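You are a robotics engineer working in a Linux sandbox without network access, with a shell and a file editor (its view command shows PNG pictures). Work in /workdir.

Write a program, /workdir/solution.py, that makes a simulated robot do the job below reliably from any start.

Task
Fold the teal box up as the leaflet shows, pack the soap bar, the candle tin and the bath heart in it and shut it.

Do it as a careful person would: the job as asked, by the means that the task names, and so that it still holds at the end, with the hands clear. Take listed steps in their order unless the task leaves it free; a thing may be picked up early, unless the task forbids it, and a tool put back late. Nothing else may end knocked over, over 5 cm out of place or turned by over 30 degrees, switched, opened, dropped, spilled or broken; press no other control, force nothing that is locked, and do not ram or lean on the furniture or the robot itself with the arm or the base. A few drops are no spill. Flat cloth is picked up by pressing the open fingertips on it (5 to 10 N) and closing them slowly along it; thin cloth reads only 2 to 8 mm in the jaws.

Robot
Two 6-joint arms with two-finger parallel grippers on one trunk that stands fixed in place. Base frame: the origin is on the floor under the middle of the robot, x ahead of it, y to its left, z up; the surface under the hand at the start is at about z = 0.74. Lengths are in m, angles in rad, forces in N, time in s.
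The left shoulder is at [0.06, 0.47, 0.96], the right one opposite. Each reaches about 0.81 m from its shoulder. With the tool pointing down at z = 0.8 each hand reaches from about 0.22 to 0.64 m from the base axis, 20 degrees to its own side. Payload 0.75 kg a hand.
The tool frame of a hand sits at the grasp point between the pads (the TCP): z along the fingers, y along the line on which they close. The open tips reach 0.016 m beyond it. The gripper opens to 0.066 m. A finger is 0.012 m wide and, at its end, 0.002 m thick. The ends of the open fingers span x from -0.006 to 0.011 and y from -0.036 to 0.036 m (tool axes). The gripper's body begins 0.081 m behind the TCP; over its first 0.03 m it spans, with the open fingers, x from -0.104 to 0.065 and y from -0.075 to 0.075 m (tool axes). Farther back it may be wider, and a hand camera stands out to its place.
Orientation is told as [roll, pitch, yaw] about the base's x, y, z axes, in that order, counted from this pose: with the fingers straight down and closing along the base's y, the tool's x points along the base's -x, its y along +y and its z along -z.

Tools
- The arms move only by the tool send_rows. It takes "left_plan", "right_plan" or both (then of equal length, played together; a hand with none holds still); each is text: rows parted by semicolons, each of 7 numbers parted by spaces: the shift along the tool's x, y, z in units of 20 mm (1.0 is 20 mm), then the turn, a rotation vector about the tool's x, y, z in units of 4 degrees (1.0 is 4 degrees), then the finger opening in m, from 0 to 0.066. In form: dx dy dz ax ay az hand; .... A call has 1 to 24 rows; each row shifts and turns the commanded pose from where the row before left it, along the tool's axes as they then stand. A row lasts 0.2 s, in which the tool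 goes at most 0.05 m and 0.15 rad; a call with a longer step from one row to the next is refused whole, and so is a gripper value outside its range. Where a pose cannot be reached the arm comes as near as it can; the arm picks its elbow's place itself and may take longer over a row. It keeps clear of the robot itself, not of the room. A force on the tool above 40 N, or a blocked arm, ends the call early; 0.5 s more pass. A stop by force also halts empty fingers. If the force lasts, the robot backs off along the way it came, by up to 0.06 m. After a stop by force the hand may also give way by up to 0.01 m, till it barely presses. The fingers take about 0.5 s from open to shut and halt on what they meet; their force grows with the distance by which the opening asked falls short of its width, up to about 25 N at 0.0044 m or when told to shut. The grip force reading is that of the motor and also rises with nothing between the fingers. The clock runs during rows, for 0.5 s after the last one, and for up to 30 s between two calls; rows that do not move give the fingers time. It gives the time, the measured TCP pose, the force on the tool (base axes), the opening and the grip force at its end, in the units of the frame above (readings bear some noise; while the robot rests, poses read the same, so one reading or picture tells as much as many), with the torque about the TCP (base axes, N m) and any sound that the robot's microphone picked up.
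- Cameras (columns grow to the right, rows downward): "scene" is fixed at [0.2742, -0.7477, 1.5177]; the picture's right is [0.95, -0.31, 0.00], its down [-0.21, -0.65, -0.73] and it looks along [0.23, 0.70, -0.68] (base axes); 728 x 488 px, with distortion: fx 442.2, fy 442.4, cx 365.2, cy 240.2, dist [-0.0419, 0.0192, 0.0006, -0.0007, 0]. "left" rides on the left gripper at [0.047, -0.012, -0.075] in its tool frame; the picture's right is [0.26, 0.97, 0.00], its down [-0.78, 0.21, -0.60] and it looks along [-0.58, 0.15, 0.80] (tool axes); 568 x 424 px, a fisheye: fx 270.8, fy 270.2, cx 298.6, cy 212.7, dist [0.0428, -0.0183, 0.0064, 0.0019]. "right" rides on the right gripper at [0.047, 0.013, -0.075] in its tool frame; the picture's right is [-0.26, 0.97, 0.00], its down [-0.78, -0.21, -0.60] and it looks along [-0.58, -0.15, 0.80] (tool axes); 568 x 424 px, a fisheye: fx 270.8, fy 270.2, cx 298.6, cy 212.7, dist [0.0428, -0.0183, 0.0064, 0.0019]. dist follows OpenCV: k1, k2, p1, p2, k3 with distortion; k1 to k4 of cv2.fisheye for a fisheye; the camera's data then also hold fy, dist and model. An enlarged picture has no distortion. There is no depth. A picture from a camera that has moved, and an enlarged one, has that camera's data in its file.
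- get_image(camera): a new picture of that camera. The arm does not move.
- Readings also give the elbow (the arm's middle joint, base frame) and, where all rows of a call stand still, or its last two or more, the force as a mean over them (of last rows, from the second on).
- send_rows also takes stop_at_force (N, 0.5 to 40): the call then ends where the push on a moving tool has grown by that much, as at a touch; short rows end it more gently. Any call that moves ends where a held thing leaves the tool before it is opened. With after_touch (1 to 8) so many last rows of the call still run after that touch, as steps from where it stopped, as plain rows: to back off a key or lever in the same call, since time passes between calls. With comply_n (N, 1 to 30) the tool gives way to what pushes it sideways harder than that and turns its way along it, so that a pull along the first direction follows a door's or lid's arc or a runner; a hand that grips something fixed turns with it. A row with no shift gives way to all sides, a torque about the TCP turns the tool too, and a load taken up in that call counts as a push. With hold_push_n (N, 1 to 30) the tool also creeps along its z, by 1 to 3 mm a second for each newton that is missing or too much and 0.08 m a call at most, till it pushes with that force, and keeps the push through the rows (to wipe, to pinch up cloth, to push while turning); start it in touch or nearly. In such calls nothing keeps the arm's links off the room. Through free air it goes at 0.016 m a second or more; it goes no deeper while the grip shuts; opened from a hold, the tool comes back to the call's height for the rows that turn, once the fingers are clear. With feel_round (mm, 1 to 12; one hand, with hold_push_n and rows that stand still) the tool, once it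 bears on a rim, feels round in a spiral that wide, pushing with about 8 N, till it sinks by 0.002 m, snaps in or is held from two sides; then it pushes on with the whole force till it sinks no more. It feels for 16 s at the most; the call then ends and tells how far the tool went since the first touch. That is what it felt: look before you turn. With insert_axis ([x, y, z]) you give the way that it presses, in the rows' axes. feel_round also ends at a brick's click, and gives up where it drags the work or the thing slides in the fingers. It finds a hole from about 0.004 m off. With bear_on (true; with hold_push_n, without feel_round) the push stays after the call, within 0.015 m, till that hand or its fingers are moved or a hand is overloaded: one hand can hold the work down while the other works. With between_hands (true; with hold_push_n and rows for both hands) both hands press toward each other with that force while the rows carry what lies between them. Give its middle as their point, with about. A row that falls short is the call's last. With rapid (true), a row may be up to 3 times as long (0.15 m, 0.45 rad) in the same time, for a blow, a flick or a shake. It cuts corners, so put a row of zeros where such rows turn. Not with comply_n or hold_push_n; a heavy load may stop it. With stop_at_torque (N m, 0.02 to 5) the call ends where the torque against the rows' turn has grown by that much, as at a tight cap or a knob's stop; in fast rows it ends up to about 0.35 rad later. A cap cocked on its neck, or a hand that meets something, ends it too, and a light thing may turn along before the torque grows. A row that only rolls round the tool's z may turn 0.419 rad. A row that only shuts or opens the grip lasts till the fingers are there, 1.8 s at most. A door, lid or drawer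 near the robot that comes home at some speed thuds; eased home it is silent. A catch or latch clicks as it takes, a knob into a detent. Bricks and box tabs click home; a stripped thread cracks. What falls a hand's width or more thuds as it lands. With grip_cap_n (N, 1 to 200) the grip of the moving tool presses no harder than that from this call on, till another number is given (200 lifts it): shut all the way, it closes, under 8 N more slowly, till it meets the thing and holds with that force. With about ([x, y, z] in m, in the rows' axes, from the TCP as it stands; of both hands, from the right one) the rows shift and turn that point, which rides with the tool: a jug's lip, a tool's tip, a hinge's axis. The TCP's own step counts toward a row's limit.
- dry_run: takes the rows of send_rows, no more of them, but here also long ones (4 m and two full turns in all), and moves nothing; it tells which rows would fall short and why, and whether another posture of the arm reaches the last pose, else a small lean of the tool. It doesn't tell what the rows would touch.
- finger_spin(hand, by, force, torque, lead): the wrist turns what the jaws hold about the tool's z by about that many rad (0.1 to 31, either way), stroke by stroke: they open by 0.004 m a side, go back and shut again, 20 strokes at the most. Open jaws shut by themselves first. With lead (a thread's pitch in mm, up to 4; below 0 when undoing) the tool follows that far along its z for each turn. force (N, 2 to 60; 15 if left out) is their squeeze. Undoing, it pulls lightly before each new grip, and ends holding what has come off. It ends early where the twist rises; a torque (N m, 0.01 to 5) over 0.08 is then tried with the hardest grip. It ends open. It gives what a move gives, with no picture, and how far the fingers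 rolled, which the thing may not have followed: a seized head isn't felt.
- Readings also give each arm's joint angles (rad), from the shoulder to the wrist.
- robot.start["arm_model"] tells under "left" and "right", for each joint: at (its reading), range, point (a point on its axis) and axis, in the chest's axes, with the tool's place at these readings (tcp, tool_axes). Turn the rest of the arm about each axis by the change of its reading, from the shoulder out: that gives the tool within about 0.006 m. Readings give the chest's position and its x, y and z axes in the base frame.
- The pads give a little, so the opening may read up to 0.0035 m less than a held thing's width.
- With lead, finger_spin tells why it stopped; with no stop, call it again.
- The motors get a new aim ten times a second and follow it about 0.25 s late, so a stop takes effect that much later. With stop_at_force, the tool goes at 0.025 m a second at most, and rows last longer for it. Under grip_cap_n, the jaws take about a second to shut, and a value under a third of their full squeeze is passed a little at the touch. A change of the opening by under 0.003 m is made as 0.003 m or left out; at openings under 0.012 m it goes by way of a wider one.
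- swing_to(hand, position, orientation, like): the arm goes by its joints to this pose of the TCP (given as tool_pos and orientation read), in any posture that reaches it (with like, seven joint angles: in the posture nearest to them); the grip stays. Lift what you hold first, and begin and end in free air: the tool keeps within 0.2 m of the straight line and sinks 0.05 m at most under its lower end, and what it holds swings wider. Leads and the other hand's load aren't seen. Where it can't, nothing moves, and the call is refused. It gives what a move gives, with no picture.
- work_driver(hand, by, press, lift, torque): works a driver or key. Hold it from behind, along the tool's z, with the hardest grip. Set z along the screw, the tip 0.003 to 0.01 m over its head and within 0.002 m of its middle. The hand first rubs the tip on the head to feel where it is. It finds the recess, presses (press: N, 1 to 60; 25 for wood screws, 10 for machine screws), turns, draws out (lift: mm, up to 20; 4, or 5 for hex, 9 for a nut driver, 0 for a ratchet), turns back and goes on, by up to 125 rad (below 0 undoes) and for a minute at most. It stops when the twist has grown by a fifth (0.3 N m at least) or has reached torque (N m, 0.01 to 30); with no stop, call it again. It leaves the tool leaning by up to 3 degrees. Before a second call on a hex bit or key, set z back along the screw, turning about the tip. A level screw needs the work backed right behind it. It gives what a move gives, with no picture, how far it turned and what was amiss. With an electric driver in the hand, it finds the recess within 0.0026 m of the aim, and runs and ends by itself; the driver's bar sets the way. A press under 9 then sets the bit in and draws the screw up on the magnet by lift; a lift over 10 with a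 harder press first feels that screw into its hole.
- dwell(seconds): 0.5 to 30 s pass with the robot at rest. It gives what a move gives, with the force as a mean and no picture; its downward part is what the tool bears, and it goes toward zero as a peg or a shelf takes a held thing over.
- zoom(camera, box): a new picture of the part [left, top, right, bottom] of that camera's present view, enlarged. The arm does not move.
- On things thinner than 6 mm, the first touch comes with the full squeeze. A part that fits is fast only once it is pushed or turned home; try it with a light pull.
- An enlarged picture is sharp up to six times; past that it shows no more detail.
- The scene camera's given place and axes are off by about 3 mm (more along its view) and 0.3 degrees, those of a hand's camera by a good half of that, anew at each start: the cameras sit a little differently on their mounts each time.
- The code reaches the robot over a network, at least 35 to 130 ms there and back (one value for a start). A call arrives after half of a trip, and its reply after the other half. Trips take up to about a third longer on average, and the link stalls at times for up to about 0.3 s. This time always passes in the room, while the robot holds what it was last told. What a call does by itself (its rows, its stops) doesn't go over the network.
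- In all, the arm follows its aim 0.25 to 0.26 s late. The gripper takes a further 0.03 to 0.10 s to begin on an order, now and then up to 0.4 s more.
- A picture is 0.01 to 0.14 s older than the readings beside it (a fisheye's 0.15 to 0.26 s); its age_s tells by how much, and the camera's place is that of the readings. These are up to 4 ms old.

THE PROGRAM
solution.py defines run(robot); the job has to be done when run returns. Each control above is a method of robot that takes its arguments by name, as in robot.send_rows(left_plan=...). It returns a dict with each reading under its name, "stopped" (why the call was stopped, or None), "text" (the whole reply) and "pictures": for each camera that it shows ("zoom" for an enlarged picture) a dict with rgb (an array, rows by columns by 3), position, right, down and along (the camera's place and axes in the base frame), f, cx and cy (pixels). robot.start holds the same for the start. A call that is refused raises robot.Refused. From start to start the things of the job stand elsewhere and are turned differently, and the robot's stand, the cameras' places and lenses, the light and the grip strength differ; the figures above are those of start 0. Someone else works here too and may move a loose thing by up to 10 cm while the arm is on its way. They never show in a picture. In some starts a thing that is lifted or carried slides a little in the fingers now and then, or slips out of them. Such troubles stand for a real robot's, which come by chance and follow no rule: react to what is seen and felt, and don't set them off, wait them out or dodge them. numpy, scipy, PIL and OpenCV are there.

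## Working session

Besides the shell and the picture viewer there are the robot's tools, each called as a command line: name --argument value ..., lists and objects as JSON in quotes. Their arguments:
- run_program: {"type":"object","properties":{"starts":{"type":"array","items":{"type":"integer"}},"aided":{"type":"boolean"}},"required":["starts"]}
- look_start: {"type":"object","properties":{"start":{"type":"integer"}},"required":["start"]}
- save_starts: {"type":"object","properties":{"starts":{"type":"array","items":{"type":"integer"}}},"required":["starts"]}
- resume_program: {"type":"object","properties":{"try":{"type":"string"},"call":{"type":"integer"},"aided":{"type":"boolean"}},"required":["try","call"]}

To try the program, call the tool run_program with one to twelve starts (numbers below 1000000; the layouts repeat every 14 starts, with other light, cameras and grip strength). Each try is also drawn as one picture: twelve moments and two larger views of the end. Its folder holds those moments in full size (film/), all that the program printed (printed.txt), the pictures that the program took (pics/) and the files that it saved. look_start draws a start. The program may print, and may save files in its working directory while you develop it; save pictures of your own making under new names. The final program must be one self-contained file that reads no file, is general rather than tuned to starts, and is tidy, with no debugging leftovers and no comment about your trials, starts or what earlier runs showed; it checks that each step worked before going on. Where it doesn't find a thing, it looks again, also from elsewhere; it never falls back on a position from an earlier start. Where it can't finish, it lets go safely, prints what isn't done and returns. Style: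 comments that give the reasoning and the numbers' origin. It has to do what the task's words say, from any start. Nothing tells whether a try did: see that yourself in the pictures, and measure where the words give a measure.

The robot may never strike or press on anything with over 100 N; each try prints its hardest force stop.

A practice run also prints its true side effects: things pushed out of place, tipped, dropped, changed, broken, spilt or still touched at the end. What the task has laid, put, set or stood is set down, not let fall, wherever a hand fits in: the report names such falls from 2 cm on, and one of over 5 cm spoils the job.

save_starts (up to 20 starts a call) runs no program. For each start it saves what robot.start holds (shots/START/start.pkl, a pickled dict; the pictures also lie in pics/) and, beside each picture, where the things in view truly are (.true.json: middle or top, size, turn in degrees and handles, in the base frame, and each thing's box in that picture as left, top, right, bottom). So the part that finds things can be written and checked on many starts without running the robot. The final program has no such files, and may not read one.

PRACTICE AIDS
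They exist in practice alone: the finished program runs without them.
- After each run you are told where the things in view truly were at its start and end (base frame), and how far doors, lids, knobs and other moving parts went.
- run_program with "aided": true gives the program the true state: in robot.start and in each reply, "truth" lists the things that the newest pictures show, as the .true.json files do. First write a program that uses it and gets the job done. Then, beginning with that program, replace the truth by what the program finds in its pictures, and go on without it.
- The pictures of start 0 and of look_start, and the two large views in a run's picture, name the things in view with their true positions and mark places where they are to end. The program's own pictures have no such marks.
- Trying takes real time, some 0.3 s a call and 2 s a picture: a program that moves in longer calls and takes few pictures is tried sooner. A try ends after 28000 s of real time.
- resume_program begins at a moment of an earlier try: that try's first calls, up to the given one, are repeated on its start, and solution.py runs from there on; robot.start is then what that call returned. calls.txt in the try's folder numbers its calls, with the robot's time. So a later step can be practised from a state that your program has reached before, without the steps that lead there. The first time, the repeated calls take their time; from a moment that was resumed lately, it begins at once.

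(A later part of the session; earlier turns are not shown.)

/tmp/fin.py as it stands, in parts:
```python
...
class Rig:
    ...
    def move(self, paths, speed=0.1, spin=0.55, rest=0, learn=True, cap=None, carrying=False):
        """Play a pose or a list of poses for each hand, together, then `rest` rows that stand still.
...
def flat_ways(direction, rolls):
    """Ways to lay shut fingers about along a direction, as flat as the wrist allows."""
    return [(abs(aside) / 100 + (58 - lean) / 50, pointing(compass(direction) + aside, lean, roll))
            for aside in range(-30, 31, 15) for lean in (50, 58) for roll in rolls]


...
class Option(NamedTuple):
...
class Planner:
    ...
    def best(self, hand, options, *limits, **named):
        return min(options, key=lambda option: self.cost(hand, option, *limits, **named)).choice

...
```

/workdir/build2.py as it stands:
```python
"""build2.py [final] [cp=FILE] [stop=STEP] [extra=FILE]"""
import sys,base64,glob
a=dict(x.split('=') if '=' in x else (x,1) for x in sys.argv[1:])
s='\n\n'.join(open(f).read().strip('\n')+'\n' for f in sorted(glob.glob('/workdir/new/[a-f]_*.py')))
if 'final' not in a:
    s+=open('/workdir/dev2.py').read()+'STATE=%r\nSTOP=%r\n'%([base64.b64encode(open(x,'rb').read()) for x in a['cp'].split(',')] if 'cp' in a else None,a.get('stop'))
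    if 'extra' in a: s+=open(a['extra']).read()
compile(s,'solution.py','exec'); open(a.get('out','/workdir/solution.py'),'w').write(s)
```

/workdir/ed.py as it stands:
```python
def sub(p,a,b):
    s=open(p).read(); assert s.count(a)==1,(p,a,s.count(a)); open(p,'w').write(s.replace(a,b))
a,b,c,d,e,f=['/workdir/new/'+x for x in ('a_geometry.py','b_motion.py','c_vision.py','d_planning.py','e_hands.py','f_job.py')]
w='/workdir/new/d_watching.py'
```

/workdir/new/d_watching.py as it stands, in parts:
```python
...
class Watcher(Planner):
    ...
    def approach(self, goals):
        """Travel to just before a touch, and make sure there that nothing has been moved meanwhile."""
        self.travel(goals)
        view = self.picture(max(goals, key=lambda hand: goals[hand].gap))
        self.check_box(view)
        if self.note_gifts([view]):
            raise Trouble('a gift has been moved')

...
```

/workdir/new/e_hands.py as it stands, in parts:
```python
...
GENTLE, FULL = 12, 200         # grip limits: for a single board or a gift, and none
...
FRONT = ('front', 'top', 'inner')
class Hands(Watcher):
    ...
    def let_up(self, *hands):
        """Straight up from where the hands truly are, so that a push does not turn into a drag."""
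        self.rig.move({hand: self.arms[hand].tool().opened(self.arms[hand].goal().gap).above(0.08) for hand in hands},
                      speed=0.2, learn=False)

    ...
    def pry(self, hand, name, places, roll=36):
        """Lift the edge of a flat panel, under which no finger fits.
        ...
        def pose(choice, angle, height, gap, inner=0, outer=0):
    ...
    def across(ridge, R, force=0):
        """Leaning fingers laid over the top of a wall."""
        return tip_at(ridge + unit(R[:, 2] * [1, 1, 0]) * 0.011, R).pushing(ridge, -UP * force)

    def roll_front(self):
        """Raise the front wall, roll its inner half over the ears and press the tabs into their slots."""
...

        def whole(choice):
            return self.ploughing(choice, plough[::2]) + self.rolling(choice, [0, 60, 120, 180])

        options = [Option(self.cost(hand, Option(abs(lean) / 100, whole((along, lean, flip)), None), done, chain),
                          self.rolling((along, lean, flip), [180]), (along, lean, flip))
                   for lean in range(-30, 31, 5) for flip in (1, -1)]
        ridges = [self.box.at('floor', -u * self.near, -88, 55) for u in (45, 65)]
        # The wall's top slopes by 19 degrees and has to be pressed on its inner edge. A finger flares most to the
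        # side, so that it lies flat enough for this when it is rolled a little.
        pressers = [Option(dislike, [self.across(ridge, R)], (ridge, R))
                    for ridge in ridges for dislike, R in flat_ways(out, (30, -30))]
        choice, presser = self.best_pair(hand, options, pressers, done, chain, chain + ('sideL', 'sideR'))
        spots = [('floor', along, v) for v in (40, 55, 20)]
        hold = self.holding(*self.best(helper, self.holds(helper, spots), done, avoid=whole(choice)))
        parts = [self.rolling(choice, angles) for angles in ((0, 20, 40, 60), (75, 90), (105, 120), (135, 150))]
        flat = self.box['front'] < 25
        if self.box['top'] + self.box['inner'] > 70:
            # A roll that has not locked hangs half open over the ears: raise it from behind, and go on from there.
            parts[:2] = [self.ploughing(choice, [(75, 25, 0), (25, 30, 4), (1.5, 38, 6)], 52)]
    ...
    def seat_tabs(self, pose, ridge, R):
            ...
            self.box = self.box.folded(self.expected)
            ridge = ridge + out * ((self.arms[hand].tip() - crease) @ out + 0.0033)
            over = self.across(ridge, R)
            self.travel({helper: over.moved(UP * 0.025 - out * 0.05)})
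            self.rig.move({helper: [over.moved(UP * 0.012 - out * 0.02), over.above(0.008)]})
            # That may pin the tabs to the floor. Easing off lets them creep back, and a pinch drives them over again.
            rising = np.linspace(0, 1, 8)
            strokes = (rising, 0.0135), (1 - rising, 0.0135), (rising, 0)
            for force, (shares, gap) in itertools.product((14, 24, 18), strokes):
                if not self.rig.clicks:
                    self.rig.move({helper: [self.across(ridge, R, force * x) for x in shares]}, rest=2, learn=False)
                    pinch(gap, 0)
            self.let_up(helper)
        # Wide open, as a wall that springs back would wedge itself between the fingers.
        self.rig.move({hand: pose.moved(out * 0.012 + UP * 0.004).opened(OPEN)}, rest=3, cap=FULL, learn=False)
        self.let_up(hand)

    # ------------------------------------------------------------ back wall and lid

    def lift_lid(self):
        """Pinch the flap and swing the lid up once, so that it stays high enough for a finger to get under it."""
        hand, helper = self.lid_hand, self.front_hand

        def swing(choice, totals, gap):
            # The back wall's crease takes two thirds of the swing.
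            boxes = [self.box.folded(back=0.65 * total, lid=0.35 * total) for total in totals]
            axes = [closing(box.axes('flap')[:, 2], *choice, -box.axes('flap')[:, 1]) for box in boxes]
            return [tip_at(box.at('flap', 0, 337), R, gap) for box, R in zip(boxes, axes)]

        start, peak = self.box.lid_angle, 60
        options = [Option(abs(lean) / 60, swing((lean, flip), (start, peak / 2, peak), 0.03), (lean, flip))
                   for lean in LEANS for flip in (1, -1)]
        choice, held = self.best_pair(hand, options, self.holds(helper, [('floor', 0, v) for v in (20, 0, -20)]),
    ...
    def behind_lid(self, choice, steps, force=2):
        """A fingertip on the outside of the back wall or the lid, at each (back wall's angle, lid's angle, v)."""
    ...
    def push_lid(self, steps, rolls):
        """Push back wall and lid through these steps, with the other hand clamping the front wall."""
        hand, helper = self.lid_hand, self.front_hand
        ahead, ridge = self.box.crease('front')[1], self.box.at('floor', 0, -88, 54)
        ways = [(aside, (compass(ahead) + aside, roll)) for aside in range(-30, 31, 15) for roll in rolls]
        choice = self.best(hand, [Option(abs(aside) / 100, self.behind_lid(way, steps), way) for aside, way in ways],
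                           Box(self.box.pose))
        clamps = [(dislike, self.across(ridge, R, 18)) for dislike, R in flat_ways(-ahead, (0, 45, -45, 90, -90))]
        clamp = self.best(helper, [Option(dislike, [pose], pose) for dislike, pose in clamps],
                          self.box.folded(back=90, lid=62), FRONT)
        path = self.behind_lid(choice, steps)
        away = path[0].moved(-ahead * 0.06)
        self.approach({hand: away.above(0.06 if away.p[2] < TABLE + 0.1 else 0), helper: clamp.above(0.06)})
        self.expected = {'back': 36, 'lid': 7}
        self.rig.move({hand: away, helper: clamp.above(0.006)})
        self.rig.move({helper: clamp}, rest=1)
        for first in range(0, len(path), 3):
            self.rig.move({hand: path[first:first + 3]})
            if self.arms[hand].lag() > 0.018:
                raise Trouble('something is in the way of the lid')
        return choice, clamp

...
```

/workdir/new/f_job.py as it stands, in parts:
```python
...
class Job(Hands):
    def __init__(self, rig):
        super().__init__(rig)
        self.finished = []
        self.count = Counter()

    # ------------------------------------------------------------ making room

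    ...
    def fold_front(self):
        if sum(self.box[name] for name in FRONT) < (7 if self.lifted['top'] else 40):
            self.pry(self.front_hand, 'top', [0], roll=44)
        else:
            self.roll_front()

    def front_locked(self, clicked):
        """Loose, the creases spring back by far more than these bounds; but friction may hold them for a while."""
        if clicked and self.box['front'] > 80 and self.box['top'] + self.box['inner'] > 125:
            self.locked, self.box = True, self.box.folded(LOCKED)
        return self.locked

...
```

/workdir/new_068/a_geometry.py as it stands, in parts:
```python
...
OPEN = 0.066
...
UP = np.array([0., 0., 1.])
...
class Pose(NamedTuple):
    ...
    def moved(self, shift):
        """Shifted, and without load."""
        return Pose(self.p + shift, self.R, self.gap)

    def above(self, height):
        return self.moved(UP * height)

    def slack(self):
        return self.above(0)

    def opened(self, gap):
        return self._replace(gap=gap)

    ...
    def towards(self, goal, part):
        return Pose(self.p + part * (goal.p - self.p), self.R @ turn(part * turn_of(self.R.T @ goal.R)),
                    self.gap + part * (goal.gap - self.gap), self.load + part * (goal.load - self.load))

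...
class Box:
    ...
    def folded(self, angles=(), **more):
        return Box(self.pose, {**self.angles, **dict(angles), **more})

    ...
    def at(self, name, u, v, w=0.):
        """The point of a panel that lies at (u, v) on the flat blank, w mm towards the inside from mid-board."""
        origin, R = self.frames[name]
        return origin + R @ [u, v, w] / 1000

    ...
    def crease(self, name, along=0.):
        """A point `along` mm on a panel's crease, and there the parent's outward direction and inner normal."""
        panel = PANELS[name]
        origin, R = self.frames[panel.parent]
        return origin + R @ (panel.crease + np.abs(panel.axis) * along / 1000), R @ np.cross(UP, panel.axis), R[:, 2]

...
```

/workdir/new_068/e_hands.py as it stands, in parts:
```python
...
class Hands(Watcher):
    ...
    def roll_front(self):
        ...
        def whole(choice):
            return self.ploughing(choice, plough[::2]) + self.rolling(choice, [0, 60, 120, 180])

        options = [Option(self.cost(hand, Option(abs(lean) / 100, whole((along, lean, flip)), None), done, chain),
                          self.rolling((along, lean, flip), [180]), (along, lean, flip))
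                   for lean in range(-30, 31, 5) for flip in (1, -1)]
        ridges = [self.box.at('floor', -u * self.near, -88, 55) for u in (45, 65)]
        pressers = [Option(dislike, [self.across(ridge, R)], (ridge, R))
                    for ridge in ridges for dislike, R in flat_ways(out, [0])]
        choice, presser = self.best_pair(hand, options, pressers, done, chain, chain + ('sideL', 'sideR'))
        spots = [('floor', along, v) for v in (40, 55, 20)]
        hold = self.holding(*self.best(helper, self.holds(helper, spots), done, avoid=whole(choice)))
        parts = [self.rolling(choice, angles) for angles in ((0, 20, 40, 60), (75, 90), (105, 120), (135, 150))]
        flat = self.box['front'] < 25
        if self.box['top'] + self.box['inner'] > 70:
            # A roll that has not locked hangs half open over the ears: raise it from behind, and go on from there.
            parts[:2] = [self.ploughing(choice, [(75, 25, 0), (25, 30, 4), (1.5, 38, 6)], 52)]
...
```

```bash
cd /workdir && python3 - <<'EOF'
from ed import *
sub(e,"""        # The wall's top slopes by 19 degrees and has to be pressed on its inner edge. A finger flares most to the
        # side, so that it lies flat enough for this when it is rolled a little.
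""","")
sub(e,"flat_ways(out, (30, -30))]","flat_ways(out, [0])]")
sub(e,"itertools.product((14, 24, 18), strokes)","itertools.product((14, 24), strokes)")
sub(e,"""        self.rig.move({hand: pose.moved(out * 0.012 + UP * 0.004).opened(OPEN)}, rest=3, cap=FULL, learn=False)
        self.let_up(hand)
""",'''        self.rig.move({hand: pose.moved(out * 0.012 + UP * 0.004).opened(OPEN)}, rest=3, cap=FULL, learn=False)
        self.let_up(hand)

    def clamping(self, force, box):
        """The front hand's fingers laid over the front wall from outside."""
        inward, ridge = -self.box.crease('front')[1], self.box.at('floor', 0, -88, 54)
        poses = [(dislike, self.across(ridge, R, force)) for dislike, R in flat_ways(inward, (0, 45, -45, 90, -90))]
        return self.best(self.front_hand, [Option(dislike, [pose], pose) for dislike, pose in poses], box, FRONT)

    def press_wall(self):
        """For tabs that stand in their slots without a click: from outside, a finger bears right over them."""
        hand, clamp = self.front_hand, self.clamping(26, self.box)
        self.approach({hand: clamp.above(0.06)})
        self.expected = {'front': 90, 'top': 90, 'inner': 90}
        self.rig.move({hand: clamp.above(0.009)})
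        self.rig.move({hand: [clamp.slack().towards(clamp, share) for share in np.linspace(0, 1, 8)]}, rest=3)
        self.let_up(hand)
''')
sub(e,"""        ahead, ridge = self.box.crease('front')[1], self.box.at('floor', 0, -88, 54)
        ways =""","""        ahead = self.box.crease('front')[1]
        ways =""")
sub(e,"""        clamps = [(dislike, self.across(ridge, R, 18)) for dislike, R in flat_ways(-ahead, (0, 45, -45, 90, -90))]
        clamp = self.best(helper, [Option(dislike, [pose], pose) for dislike, pose in clamps],
                          self.box.folded(back=90, lid=62), FRONT)
        path = self.behind_lid(choice, steps)
""","""        path, clamp = self.behind_lid(choice, steps), self.clamping(18, self.box.folded(back=90, lid=62))
""")
sub(f,"""            self.pry(self.front_hand, 'top', [0], roll=44)
        else:
            self.roll_front()
""","""            self.pry(self.front_hand, 'top', [0], roll=44)
        elif self.front_stands() and self.rolled:
            self.press_wall()
            self.rolled = False
        else:
            self.roll_front()
            self.rolled = True
""")
sub(f,'''    def front_locked(self, clicked):
        """Loose, the creases spring back by far more than these bounds; but friction may hold them for a while."""
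        if clicked and self.box['front'] > 80 and self.box['top'] + self.box['inner'] > 125:
''','''    def front_stands(self):
        """Loose, the creases spring back by far more than these bounds; but friction may hold them for a while."""
        return self.box['front'] > 80 and self.box['top'] + self.box['inner'] > 125

    def front_locked(self, clicked):
        if clicked and self.front_stands():
''')
sub(f,"""        self.count = Counter()
""","""        self.count = Counter()
        self.rolled = False     # whether the front wall has been rolled since it was last pressed
""")
EOF
grep -n -A7 "def towards\|def slack\|def above" new/a_geometry.py | head -32
python3 build2.py cp=runs/069_start137/cp0289.pkl,runs/069_start115/cp0248.pkl "stop=roll the front wall" extra=<(echo 'def patch(job): job.rolled=True')
```

```text
83:    def above(self, height):
84-        return self.moved(UP * height)
85-
86:    def slack(self):
87-        return self.above(0)
88-
89-    def opened(self, gap):
90-        return self._replace(gap=gap)
91-
92-    def pushing(self, point, force):
93-        return self._replace(load=self.load + np.r_[force, np.cross(point - self.p, force)])
--
95:    def towards(self, goal, part):
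96-        return Pose(self.p + part * (goal.p - self.p), self.R @ turn(part * turn_of(self.R.T @ goal.R)),
97-                    self.gap + part * (goal.gap - self.gap), self.load + part * (goal.load - self.load))
98-
99-    def apart(self, goal):
100-        """Distance and angle to another pose."""
101-        return np.linalg.norm(goal.p - self.p), np.linalg.norm(turn_of(self.R.T @ goal.R))
102-
```

resume_program --try "069_start137" --call 289 --aided true

```text
start 137: the program ran to its end; ended at 656 s after 18 calls; force stops 0; side effects: none; picture: runs/073_start137/film.png
truly, at the start (base frame, m): teal box middle [0.44, -0.056, 0.741], turned -7.0 degrees; soap bar middle [0.328, 0.366, 0.752], turned -107.0 degrees; teal box inside top [0.441, -0.054, 0.743], turned -7.0 degrees; candle tin middle [0.587, -0.309, 0.753], turned 100.0 degrees; bath heart middle [0.482, 0.382, 0.751], turned 118.0 degrees; teal box left lid wing middle [0.369, 0.188, 0.741], turned to 0.0 degrees (shut 90.0, open 0.0); teal box lid middle [0.469, 0.171, 0.741], turned to 0.0 degrees (shut 90.0, open 0.0); teal box left back ear middle [0.344, 0.074, 0.741], turned to 0.0 degrees (shut 90.0, open 0.0); teal box lid flap middle [0.483, 0.278, 0.741], turned to 0.0 degrees (shut 90.0, open 0.0); teal box back wall middle [0.455, 0.06, 0.741], turned to -0.0 degrees (shut 90.0, open 0.0); teal box left side middle [0.329, -0.042, 0.741], turned to 0.0 degrees (shut 90.0, open 0.0); teal box left front ear middle [0.314, -0.159, 0.741], turned to -0.0 degrees (shut 90.0, open 0.0); teal box front wall middle [0.426, -0.172, 0.741], turned to -0.0 degrees (shut 90.0, open 0.0); teal box right lid wing middle [0.571, 0.162, 0.741], turned to 0.0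 degrees (shut 90.0, open 0.0); teal box wall top middle [0.422, -0.201, 0.741], turned to -0.0 degrees (shut 90.0, open 0.0); teal box inner wall middle [0.418, -0.229, 0.741], turned to 0.0 degrees (shut 90.0, open 0.0)
truly, at the end (base frame, m): teal box middle [0.387, -0.018, 0.742], turned 1.0 degrees; soap bar middle [0.331, 0.567, 0.752], turned -107.0 degrees; teal box inside top [0.387, -0.016, 0.743], turned 1.0 degrees; candle tin middle [0.587, -0.309, 0.753], turned 100.0 degrees; bath heart middle [0.448, 0.603, 0.751], turned 117.0 degrees; teal box wall top middle [0.388, -0.106, 0.794], turned to 69.5 degrees (shut 90.0, open 0.0); teal box front wall middle [0.388, -0.109, 0.767], turned to 89.8 degrees (shut 90.0, open 0.0); teal box inner wall middle [0.388, -0.102, 0.77], turned to 109.0 degrees (shut 90.0, open 0.0); teal box lid flap middle [0.384, 0.319, 0.742], turned to 0.5 degrees (shut 90.0, open 0.0); teal box lid middle [0.385, 0.212, 0.741], turned to 0.0 degrees (shut 90.0, open 0.0); teal box left lid wing middle [0.283, 0.214, 0.742], turned to 0.1 degrees (shut 90.0, open 0.0); teal box right lid wing middle [0.487, 0.216, 0.742], turned to 0.1 degrees (shut 90.0, open 0.0); teal box left side middle [0.301, -0.019, 0.767], turned to 90.7 degrees (shut 90.0, open 0.0); teal box left back ear middle [0.329, 0.071, 0.767], turned to 88.5 degrees (shut 90.0, open 0.0); teal box back wall middle [0.386, 0.1, 0.741], turned to -0.0 degrees (shut 90.0, open 0.0); teal box right back ear middle [0.444, 0.071, 0.767], turned to 89.5 degrees (shut 90.0, open 0.0)
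truly, parts that move: teal box left lid wing turns from 90 (shut) to 0 (open) degrees: 0 at the start, 0 to 0.1 on the way, 0.1 at the end; teal box lid turns from 90 (shut) to 0 (open) degrees: 0 at the start, -0.1 to 0.1 on the way, 0 at the end; teal box left back ear turns from 90 (shut) to 0 (open) degrees: 0 at the start, 0 to 92.4 on the way, 88.5 at the end; teal box lid flap turns from 90 (shut) to 0 (open) degrees: 0 at the start, 0 to 0.5 on the way, 0.5 at the end; teal box back wall turns from 90 (shut) to 0 (open) degrees: -0 at the start, -0.3 to 0.1 on the way, -0 at the end; teal box left side turns from 90 (shut) to 0 (open) degrees: 0 at the start, 0 to 90.9 on the way, 90.7 at the end; teal box left front ear turns from 90 (shut) to 0 (open) degrees: -0 at the start, -0 to 95.7 on the way, 89.6 at the end; teal box front wall turns from 90 (shut) to 0 (open) degrees: -0 at the start, -0 to 90.7 on the way, 89.8 at the end
```

resume_program --try "069_start115" --call 248 --aided true

```text
start 115: the program ran to its end; ended at 564 s after 8 calls; force stops 0; side effects: none; picture: runs/074_start115/film.png
truly, at the start (base frame, m): teal box middle [0.386, -0.167, 0.741], turned 14.0 degrees; soap bar middle [0.598, 0.287, 0.752], turned -10.0 degrees; teal box inside top [0.385, -0.166, 0.743], turned 14.0 degrees; candle tin middle [0.446, -0.468, 0.753], turned 71.0 degrees; bath heart middle [0.282, 0.26, 0.751], turned 35.0 degrees; teal box front wall middle [0.415, -0.281, 0.741], turned to -0.0 degrees (shut 90.0, open 0.0); teal box wall top middle [0.422, -0.309, 0.741], turned to -0.0 degrees (shut 90.0, open 0.0); teal box inner wall middle [0.429, -0.336, 0.741], turned to 0.0 degrees (shut 90.0, open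 0.0); teal box left front ear middle [0.306, -0.309, 0.741], turned to -0.0 degrees (shut 90.0, open 0.0); teal box lid middle [0.329, 0.055, 0.741], turned to 0.0 degrees (shut 90.0, open 0.0); teal box left lid wing middle [0.229, 0.033, 0.741], turned to 0.0 degrees (shut 90.0, open 0.0); teal box left side middle [0.277, -0.195, 0.741], turned to 0.0 degrees (shut 90.0, open 0.0); teal box lid flap middle [0.302, 0.159, 0.741], turned to 0.0 degrees (shut 90.0, open 0.0); teal box right front ear middle [0.523, -0.253, 0.741], turned to -0.0 degrees (shut 90.0, open 0.0); teal box right side middle [0.494, -0.139, 0.741], turned to 0.0 degrees (shut 90.0, open 0.0); teal box back wall middle [0.357, -0.054, 0.741], turned to -0.0 degrees (shut 90.0, open 0.0)
truly, at the end (base frame, m): teal box middle [0.366, -0.009, 0.742], turned 3.0 degrees; soap bar middle [0.598, 0.287, 0.752], turned -10.0 degrees; teal box inside top [0.366, -0.007, 0.743], turned 3.0 degrees; candle tin middle [0.446, -0.468, 0.753], turned 71.0 degrees; bath heart middle [0.548, 0.394, 0.751], turned 34.0 degrees; teal box wall top middle [0.371, -0.098, 0.792], turned to 90.7 degrees (shut 90.0, open 0.0); teal box front wall middle [0.371, -0.101, 0.767], turned to 89.4 degrees (shut 90.0, open 0.0); teal box lid flap middle [0.348, 0.327, 0.742], turned to 0.1 degrees (shut 90.0, open 0.0); teal box inner wall middle [0.371, -0.094, 0.767], turned to 88.5 degrees (shut 90.0, open 0.0); teal box lid middle [0.354, 0.22, 0.741], turned to 0.1 degrees (shut 90.0, open 0.0); teal box right lid wing middle [0.455, 0.229, 0.742], turned to 0.1 degrees (shut 90.0, open 0.0); teal box left lid wing middle [0.252, 0.218, 0.742], turned to 0.1 degrees (shut 90.0, open 0.0); teal box back wall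 middle [0.36, 0.108, 0.742], turned to -0.1 degrees (shut 90.0, open 0.0); teal box right back ear middle [0.42, 0.082, 0.767], turned to 90.1 degrees (shut 90.0, open 0.0); teal box left side middle [0.28, -0.014, 0.767], turned to 89.2 degrees (shut 90.0, open 0.0); teal box left back ear middle [0.303, 0.075, 0.767], turned to 91.9 degrees (shut 90.0, open 0.0)
truly, parts that move: teal box front wall turns from 90 (shut) to 0 (open) degrees: -0 at the start, -0 to 91 on the way, 89.4 at the end; teal box wall top turns from 90 (shut) to 0 (open) degrees: -0 at the start, -0 to 90.7 on the way, 90.7 at the end; teal box inner wall turns from 90 (shut) to 0 (open) degrees: 0 at the start, 0 to 109.5 on the way, 88.5 at the end; teal box left front ear turns from 90 (shut) to 0 (open) degrees: -0 at the start, -0 to 103.5 on the way, 89.6 at the end; teal box lid turns from 90 (shut) to 0 (open) degrees: 0 at the start, -0.1 to 0.1 on the way, 0.1 at the end; teal box left lid wing turns from 90 (shut) to 0 (open) degrees: 0 at the start, 0 to 0.1 on the way, 0.1 at the end; teal box left side turns from 90 (shut) to 0 (open) degrees: 0 at the start, 0 to 89.9 on the way, 89.2 at the end; teal box lid flap turns from 90 (shut) to 0 (open) degrees: 0 at the start, 0 to 0.1 on the way, 0.1 at the end
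```

```bash
cd /workdir && for d in 073 074; do ./M $d 0 999 150 | grep -E "press_wall|heard|look|stop|Trace|Error" | head -12; echo; done
```

```text
#292 press_wall:1760 | r [0 -75 65] e[-1 2 1] F[-3 -1 2] w 0.0 q20 front 90 top 70 inner 108
#293 press_wall:1761 | r [-1 -75 57] e[-1 2 2] F[-6 -4 32] w 0.0 q20 front 90 top 71 inner 107
== look #297 633s (358,-27,2.8) w0.000 e(-5,3,0.2) front 91/90 top 84/70 inner 86/107 feL 97/90 candle(583,-304)e6 soap(324,567)e7 bath(437,601)e11
== look #307 656s (382,-15,0.9) w0.000 e(-5,2,0.3)
== stopped on purpose

#251 press_wall:1760 | r [0 -74 66] e[0 3 2] F[-2 -1 1] w 0.0 q18 front 90 top 78 inner 101
 #252 heard: click, click
#252 press_wall:1761 | r [-1 -75 55] e[-1 2 0] F[0 3 27] w 0.0 q19 front 90 top 90 inner 89
== look #256 564s (365,-12,3.1) w0.000 e(-2,-3,-0.0) front 89/89 top 77/91 inner 88/88 soap(598,282)e5 candle(445,-471)e3 bath(545,391)e4
== stopped on purpose
```

```bash
cd /workdir && wc -l new/*.py && cat new/f_job.py
```

```text
   255 new/a_geometry.py
   202 new/b_motion.py
   519 new/c_vision.py
   288 new/d_planning.py
   154 new/d_watching.py
   612 new/e_hands.py
   211 new/f_job.py
  2241 total
# ---------------------------------------------------------------- the job

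class Place(NamedTuple):
    """Where the box has to lie for a step."""
    station: float = PUSHED_OUT
    v: float = 0               # the part of it that counts
    inward: float = 0.03       # how much nearer to the robot that may be than at the station
    slack: float = 0.03        # and how far off otherwise


class Step(NamedTuple):
    name: str
    place: Place
    done: object
    action: object
    will_do: object = None     # a lesser result that is accepted when trying again does not help


class Job(Hands):
    def __init__(self, rig):
        super().__init__(rig)
        self.finished = []
        self.count = Counter()
        self.rolled = False     # whether the front wall has been rolled since it was last pressed

    # ------------------------------------------------------------ making room

    def clear_away(self, name, boxes):
        """Set a gift down at the nearest free spot that an upright hand reaches."""
        found = self.gifts[name]
        base = shoulder('left' if found.point[1] > 0 else 'right')
        spots = [spot for spot in GRID[::8, ::8].reshape(-1, 3) if 0.22 < np.linalg.norm((spot - base)[:2]) < 0.56]
        spots.sort(key=lambda spot: np.linalg.norm(spot - found.point))
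        for room in (0.04, 0.025, 0.015):
            for spot in spots:
                if self.is_free(name, spot, room) and not self.in_the_way(name, spot, boxes, room / 2):
                    return self.carry(name, spot)
        raise Stuck(f'there is no free spot for the {name}')

    def preparation(self, step):
        """What has to be done before a step can be, if anything."""
        if len(self.gifts) < len(GIFTS):
            return self.find_gifts,
        station, v, inward, slack = step.place
        goal = self.stations[station]
        goal[2] = self.box.pose[2] + wrap(goal[2] - self.box.pose[2])
        outward = np.clip(self.from_leaflet(self.box.placed(goal).corners()).min() - 0.01, 0.01, slack)
        x, y, _ = self.box.at('floor', 0, v) - self.box.placed(goal).at('floor', 0, v)
        shift = not (-inward < x < outward and abs(y) < 1.5 * slack and abs(goal[2] - self.box.pose[2]) < 6 * slack)
        if not step.name.startswith('pack'):
            boxes = [self.box.placed(pose) for pose in np.linspace(self.box.pose, goal, 4 if shift else 1)]
            boxes.append(self.box.placed(goal))
            for name in GIFTS:
                if name not in self.packed and self.in_the_way(name, self.gifts[name].point, boxes):
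                    return self.clear_away, name, boxes
        if shift:
            return (self.shift_tray if self.locked else self.slide), goal
        return None

    # ------------------------------------------------------------ the steps

    def fold_panel(self, name, pry_at, sweep_at, spots, peak, rest):
        # From above, a few degrees are hard to tell from fifteen, so there the jaws' feeling counts too.
        if self.lifted[name] < 3 and self.box[name] < (12 if self.lifted[name] else 40):
            self.pry(self.lid_hand, name, pry_at)
        else:
            # A crease keeps about 0.6 of its fold, so one that has come out short is taken that much further.
            more = (rest - self.box[name]) / 0.6 if self.box[name] > rest - 30 else 0
            self.sweep(name, sweep_at, spots, min(peak + more, 150 if 'side' in name else 174), rest)

    def fold_front(self):
        if sum(self.box[name] for name in FRONT) < (7 if self.lifted['top'] else 40):
            self.pry(self.front_hand, 'top', [0], roll=44)
        elif self.front_stands() and self.rolled:
            self.press_wall()
            self.rolled = False
        else:
            self.roll_front()
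            self.rolled = True

    def front_stands(self):
        """Loose, the creases spring back by far more than these bounds; but friction may hold them for a while."""
        return self.box['front'] > 80 and self.box['top'] + self.box['inner'] > 125

    def front_locked(self, clicked):
        if clicked and self.front_stands():
            self.locked, self.box = True, self.box.folded(LOCKED)
        return self.locked

    def fold_back(self):
        # A finger fits under the lid once its end is 35 mm high.
        if self.box.at('lid', 0, 315)[2] < TABLE + 0.035:
            self.lift_lid()
        else:
            self.raise_back()

    def spot(self, name):
        u, v = GIFTS[name].spot
        return self.box.at('floor', u * self.near, v, 1.5)

    def pack(self, name):
        self.carry(name, self.spot(name), self.box.axes('floor')[:, 0 if GIFTS[name].across else 1])

    def is_packed(self, name, spare=0):
        if name in self.gifts:
            spot, (low, high) = self.box.local(self.gifts[name].point), np.reshape(GIFTS[name].bounds, (2, 2)).T
            if (np.abs(spot * [self.near, 1] - (low + high) / 2) < (high - low) / 2 + spare).all():
                self.packed[name] = spot
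        return name in self.packed

    def steps(self):
        """The leaflet's steps. Wings and flap get their creases while the lid still lies on the table."""
        def crease(name, place, least, action):
            return Step('fold the ' + name, place, lambda: self.box[name] >= least, action,
                        lambda: self.box[name] >= least - 12)

        def panel(name, place, least, *how):
            return crease(name, place, least, partial(self.fold_panel, name, *how))

        near, far = ('R', 'L')[::self.near]
        inward, roomy = {'R': -1, 'L': 1}, Place(inward=0.045, slack=0.045)
        # Prying a panel on the robot's side takes the gripper's body to within 2 cm of the base plate.
        sides = (far, Place(DRAWN_IN, 60, slack=0.014), [60, 40, 75]), (near, Place(v=60, inward=0.006), [20, 50, 75])
        steps = []
        for side, place, pry_at in sides:
            spots = [('floor', 45 * inward[side], v) for v in (-20, -50)]
            steps.append(panel('side' + side, place, 85, pry_at, [20, 40], spots, 142, 93))
        for name in (end + side for end in ('back ear', 'front ear') for side in (far, near)):
            steps.append(crease(name, Place(), 78, partial(self.fold_ear, name)))
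        steps.append(Step('roll the front wall', Place(), lambda: self.front_locked(self.rig.clicks), self.fold_front,
                          partial(self.front_locked, True)))
        for side, place in ((near, Place(v=240, inward=0.02, slack=0.035)), (far, Place(slack=0.035))):
            spots = [('lid', 40 * inward[side], 160), ('lid', 0, 160), ('back', 0, 120)]
            steps.append(panel('wing' + side, place, 86, [10, 30], [0], spots, 172, 94))
        # The flap is bent no more than it must be, as only its spring against the front wall holds the lid.
        steps.append(panel('flap', roomy, 48, [0, 30, -30], [0], [('lid', 0, 160), ('back', 0, 120)], 123, 64))
        steps.append(Step('raise the back wall', Place(slack=0.035), lambda: self.box.lid_angle > 28,
                          self.fold_back, lambda: self.box.lid_angle > 15))
        steps += [Step('pack the ' + name, roomy, partial(self.is_packed, name), partial(self.pack, name),
                       partial(self.is_packed, name, 6)) for name in GIFTS]
        # Back wall and lid add up to 180 degrees when shut, and the flap stays in the box down to 168.
        steps.append(Step('shut the lid', roomy, lambda: self.box.lid_angle > 176.5,
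                          lambda: self.press_home() if self.box.lid_angle > 168 else self.shut(),
                          lambda: self.box.lid_angle > 173))
        return steps

    def back_off(self, ahead=0.):
        """Drop every push, let go of the card and draw the hands back along their fingers."""
        loose = {hand: arm.tool().opened(min(OPEN, arm.width + 0.01) if arm.width > 0.001 else 0)
                 for hand, arm in self.arms.items()}
        self.rig.move(loose, rest=2, learn=False, cap=FULL)
        low = {hand: pose.moved(-pose.R[:, 2] * 0.06 + [ahead, 0, 0.02]) for hand, pose in loose.items()
               if pose.p[2] < 0.98}
        if low:
            self.rig.move(low, learn=False)

    def attempt(self, action, *arguments):
        """Do one operation and look at what came of it."""
        # A hand that the robot's guard holds at the base plate gets clear only by going ahead.
        for action, arguments in [(action, arguments)] + [(self.back_off, [x]) for x in (0, 0.04, -0.03, 0.08)]:
            try:
                action(*arguments)
                self.alarms *= action == self.back_off
                return self.look()
            except Trouble as trouble:
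                print(f'Backing off: {trouble}.')
                self.wary += 0.006 * ('out of reach' in str(trouble))
        raise Stuck('the hands cannot get clear')

    def work(self):
        start = self.rig.robot.start['pictures']
        views = [View(name, start[name], self.arms.get(name)) for name in ('scene', *HANDS)]
        for _ in range(3):
            if self.lid_hand is None:
                self.attempt(self.calibrate, views)
                views = []
        if self.lid_hand is None:
            raise Stuck('the flat blank was not found')
        self.carry_on()

    def carry_on(self):
        steps = self.steps()
        while len(self.finished) < len(steps):
            step = steps[len(self.finished)]
            if self.locked and self.box['front'] < 70:     # taken for locked without a click, it has sprung open
                self.locked = False
                del self.finished[self.finished.index('roll the front wall'):]
            elif step.done() or self.count[step.name] >= 4 and step.will_do and step.will_do():
                self.finished.append(step.name)
                self.wary = 0.
            else:
                first = self.preparation(step)
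                self.count[(step.name, 'preparing') if first else step.name] += 1
                if max(self.count[step.name], self.count[step.name, 'preparing']) > 12:
                    raise Stuck(f'could not {step.name}')
                self.attempt(*(first or [step.action]))


def run(robot):
    job = Job(Rig(robot))
    try:
        job.work()
        print('The box is folded, packed and shut.')
    except Stuck as reason:
        print(f'Giving up: {reason}.')
        try:
            job.back_off()
            job.park()
        except Trouble as trouble:
            print(f'The hands stay where they are: {trouble}.')
        print('Not done:', ', '.join(step.name for step in job.steps()[len(job.finished):]))
```

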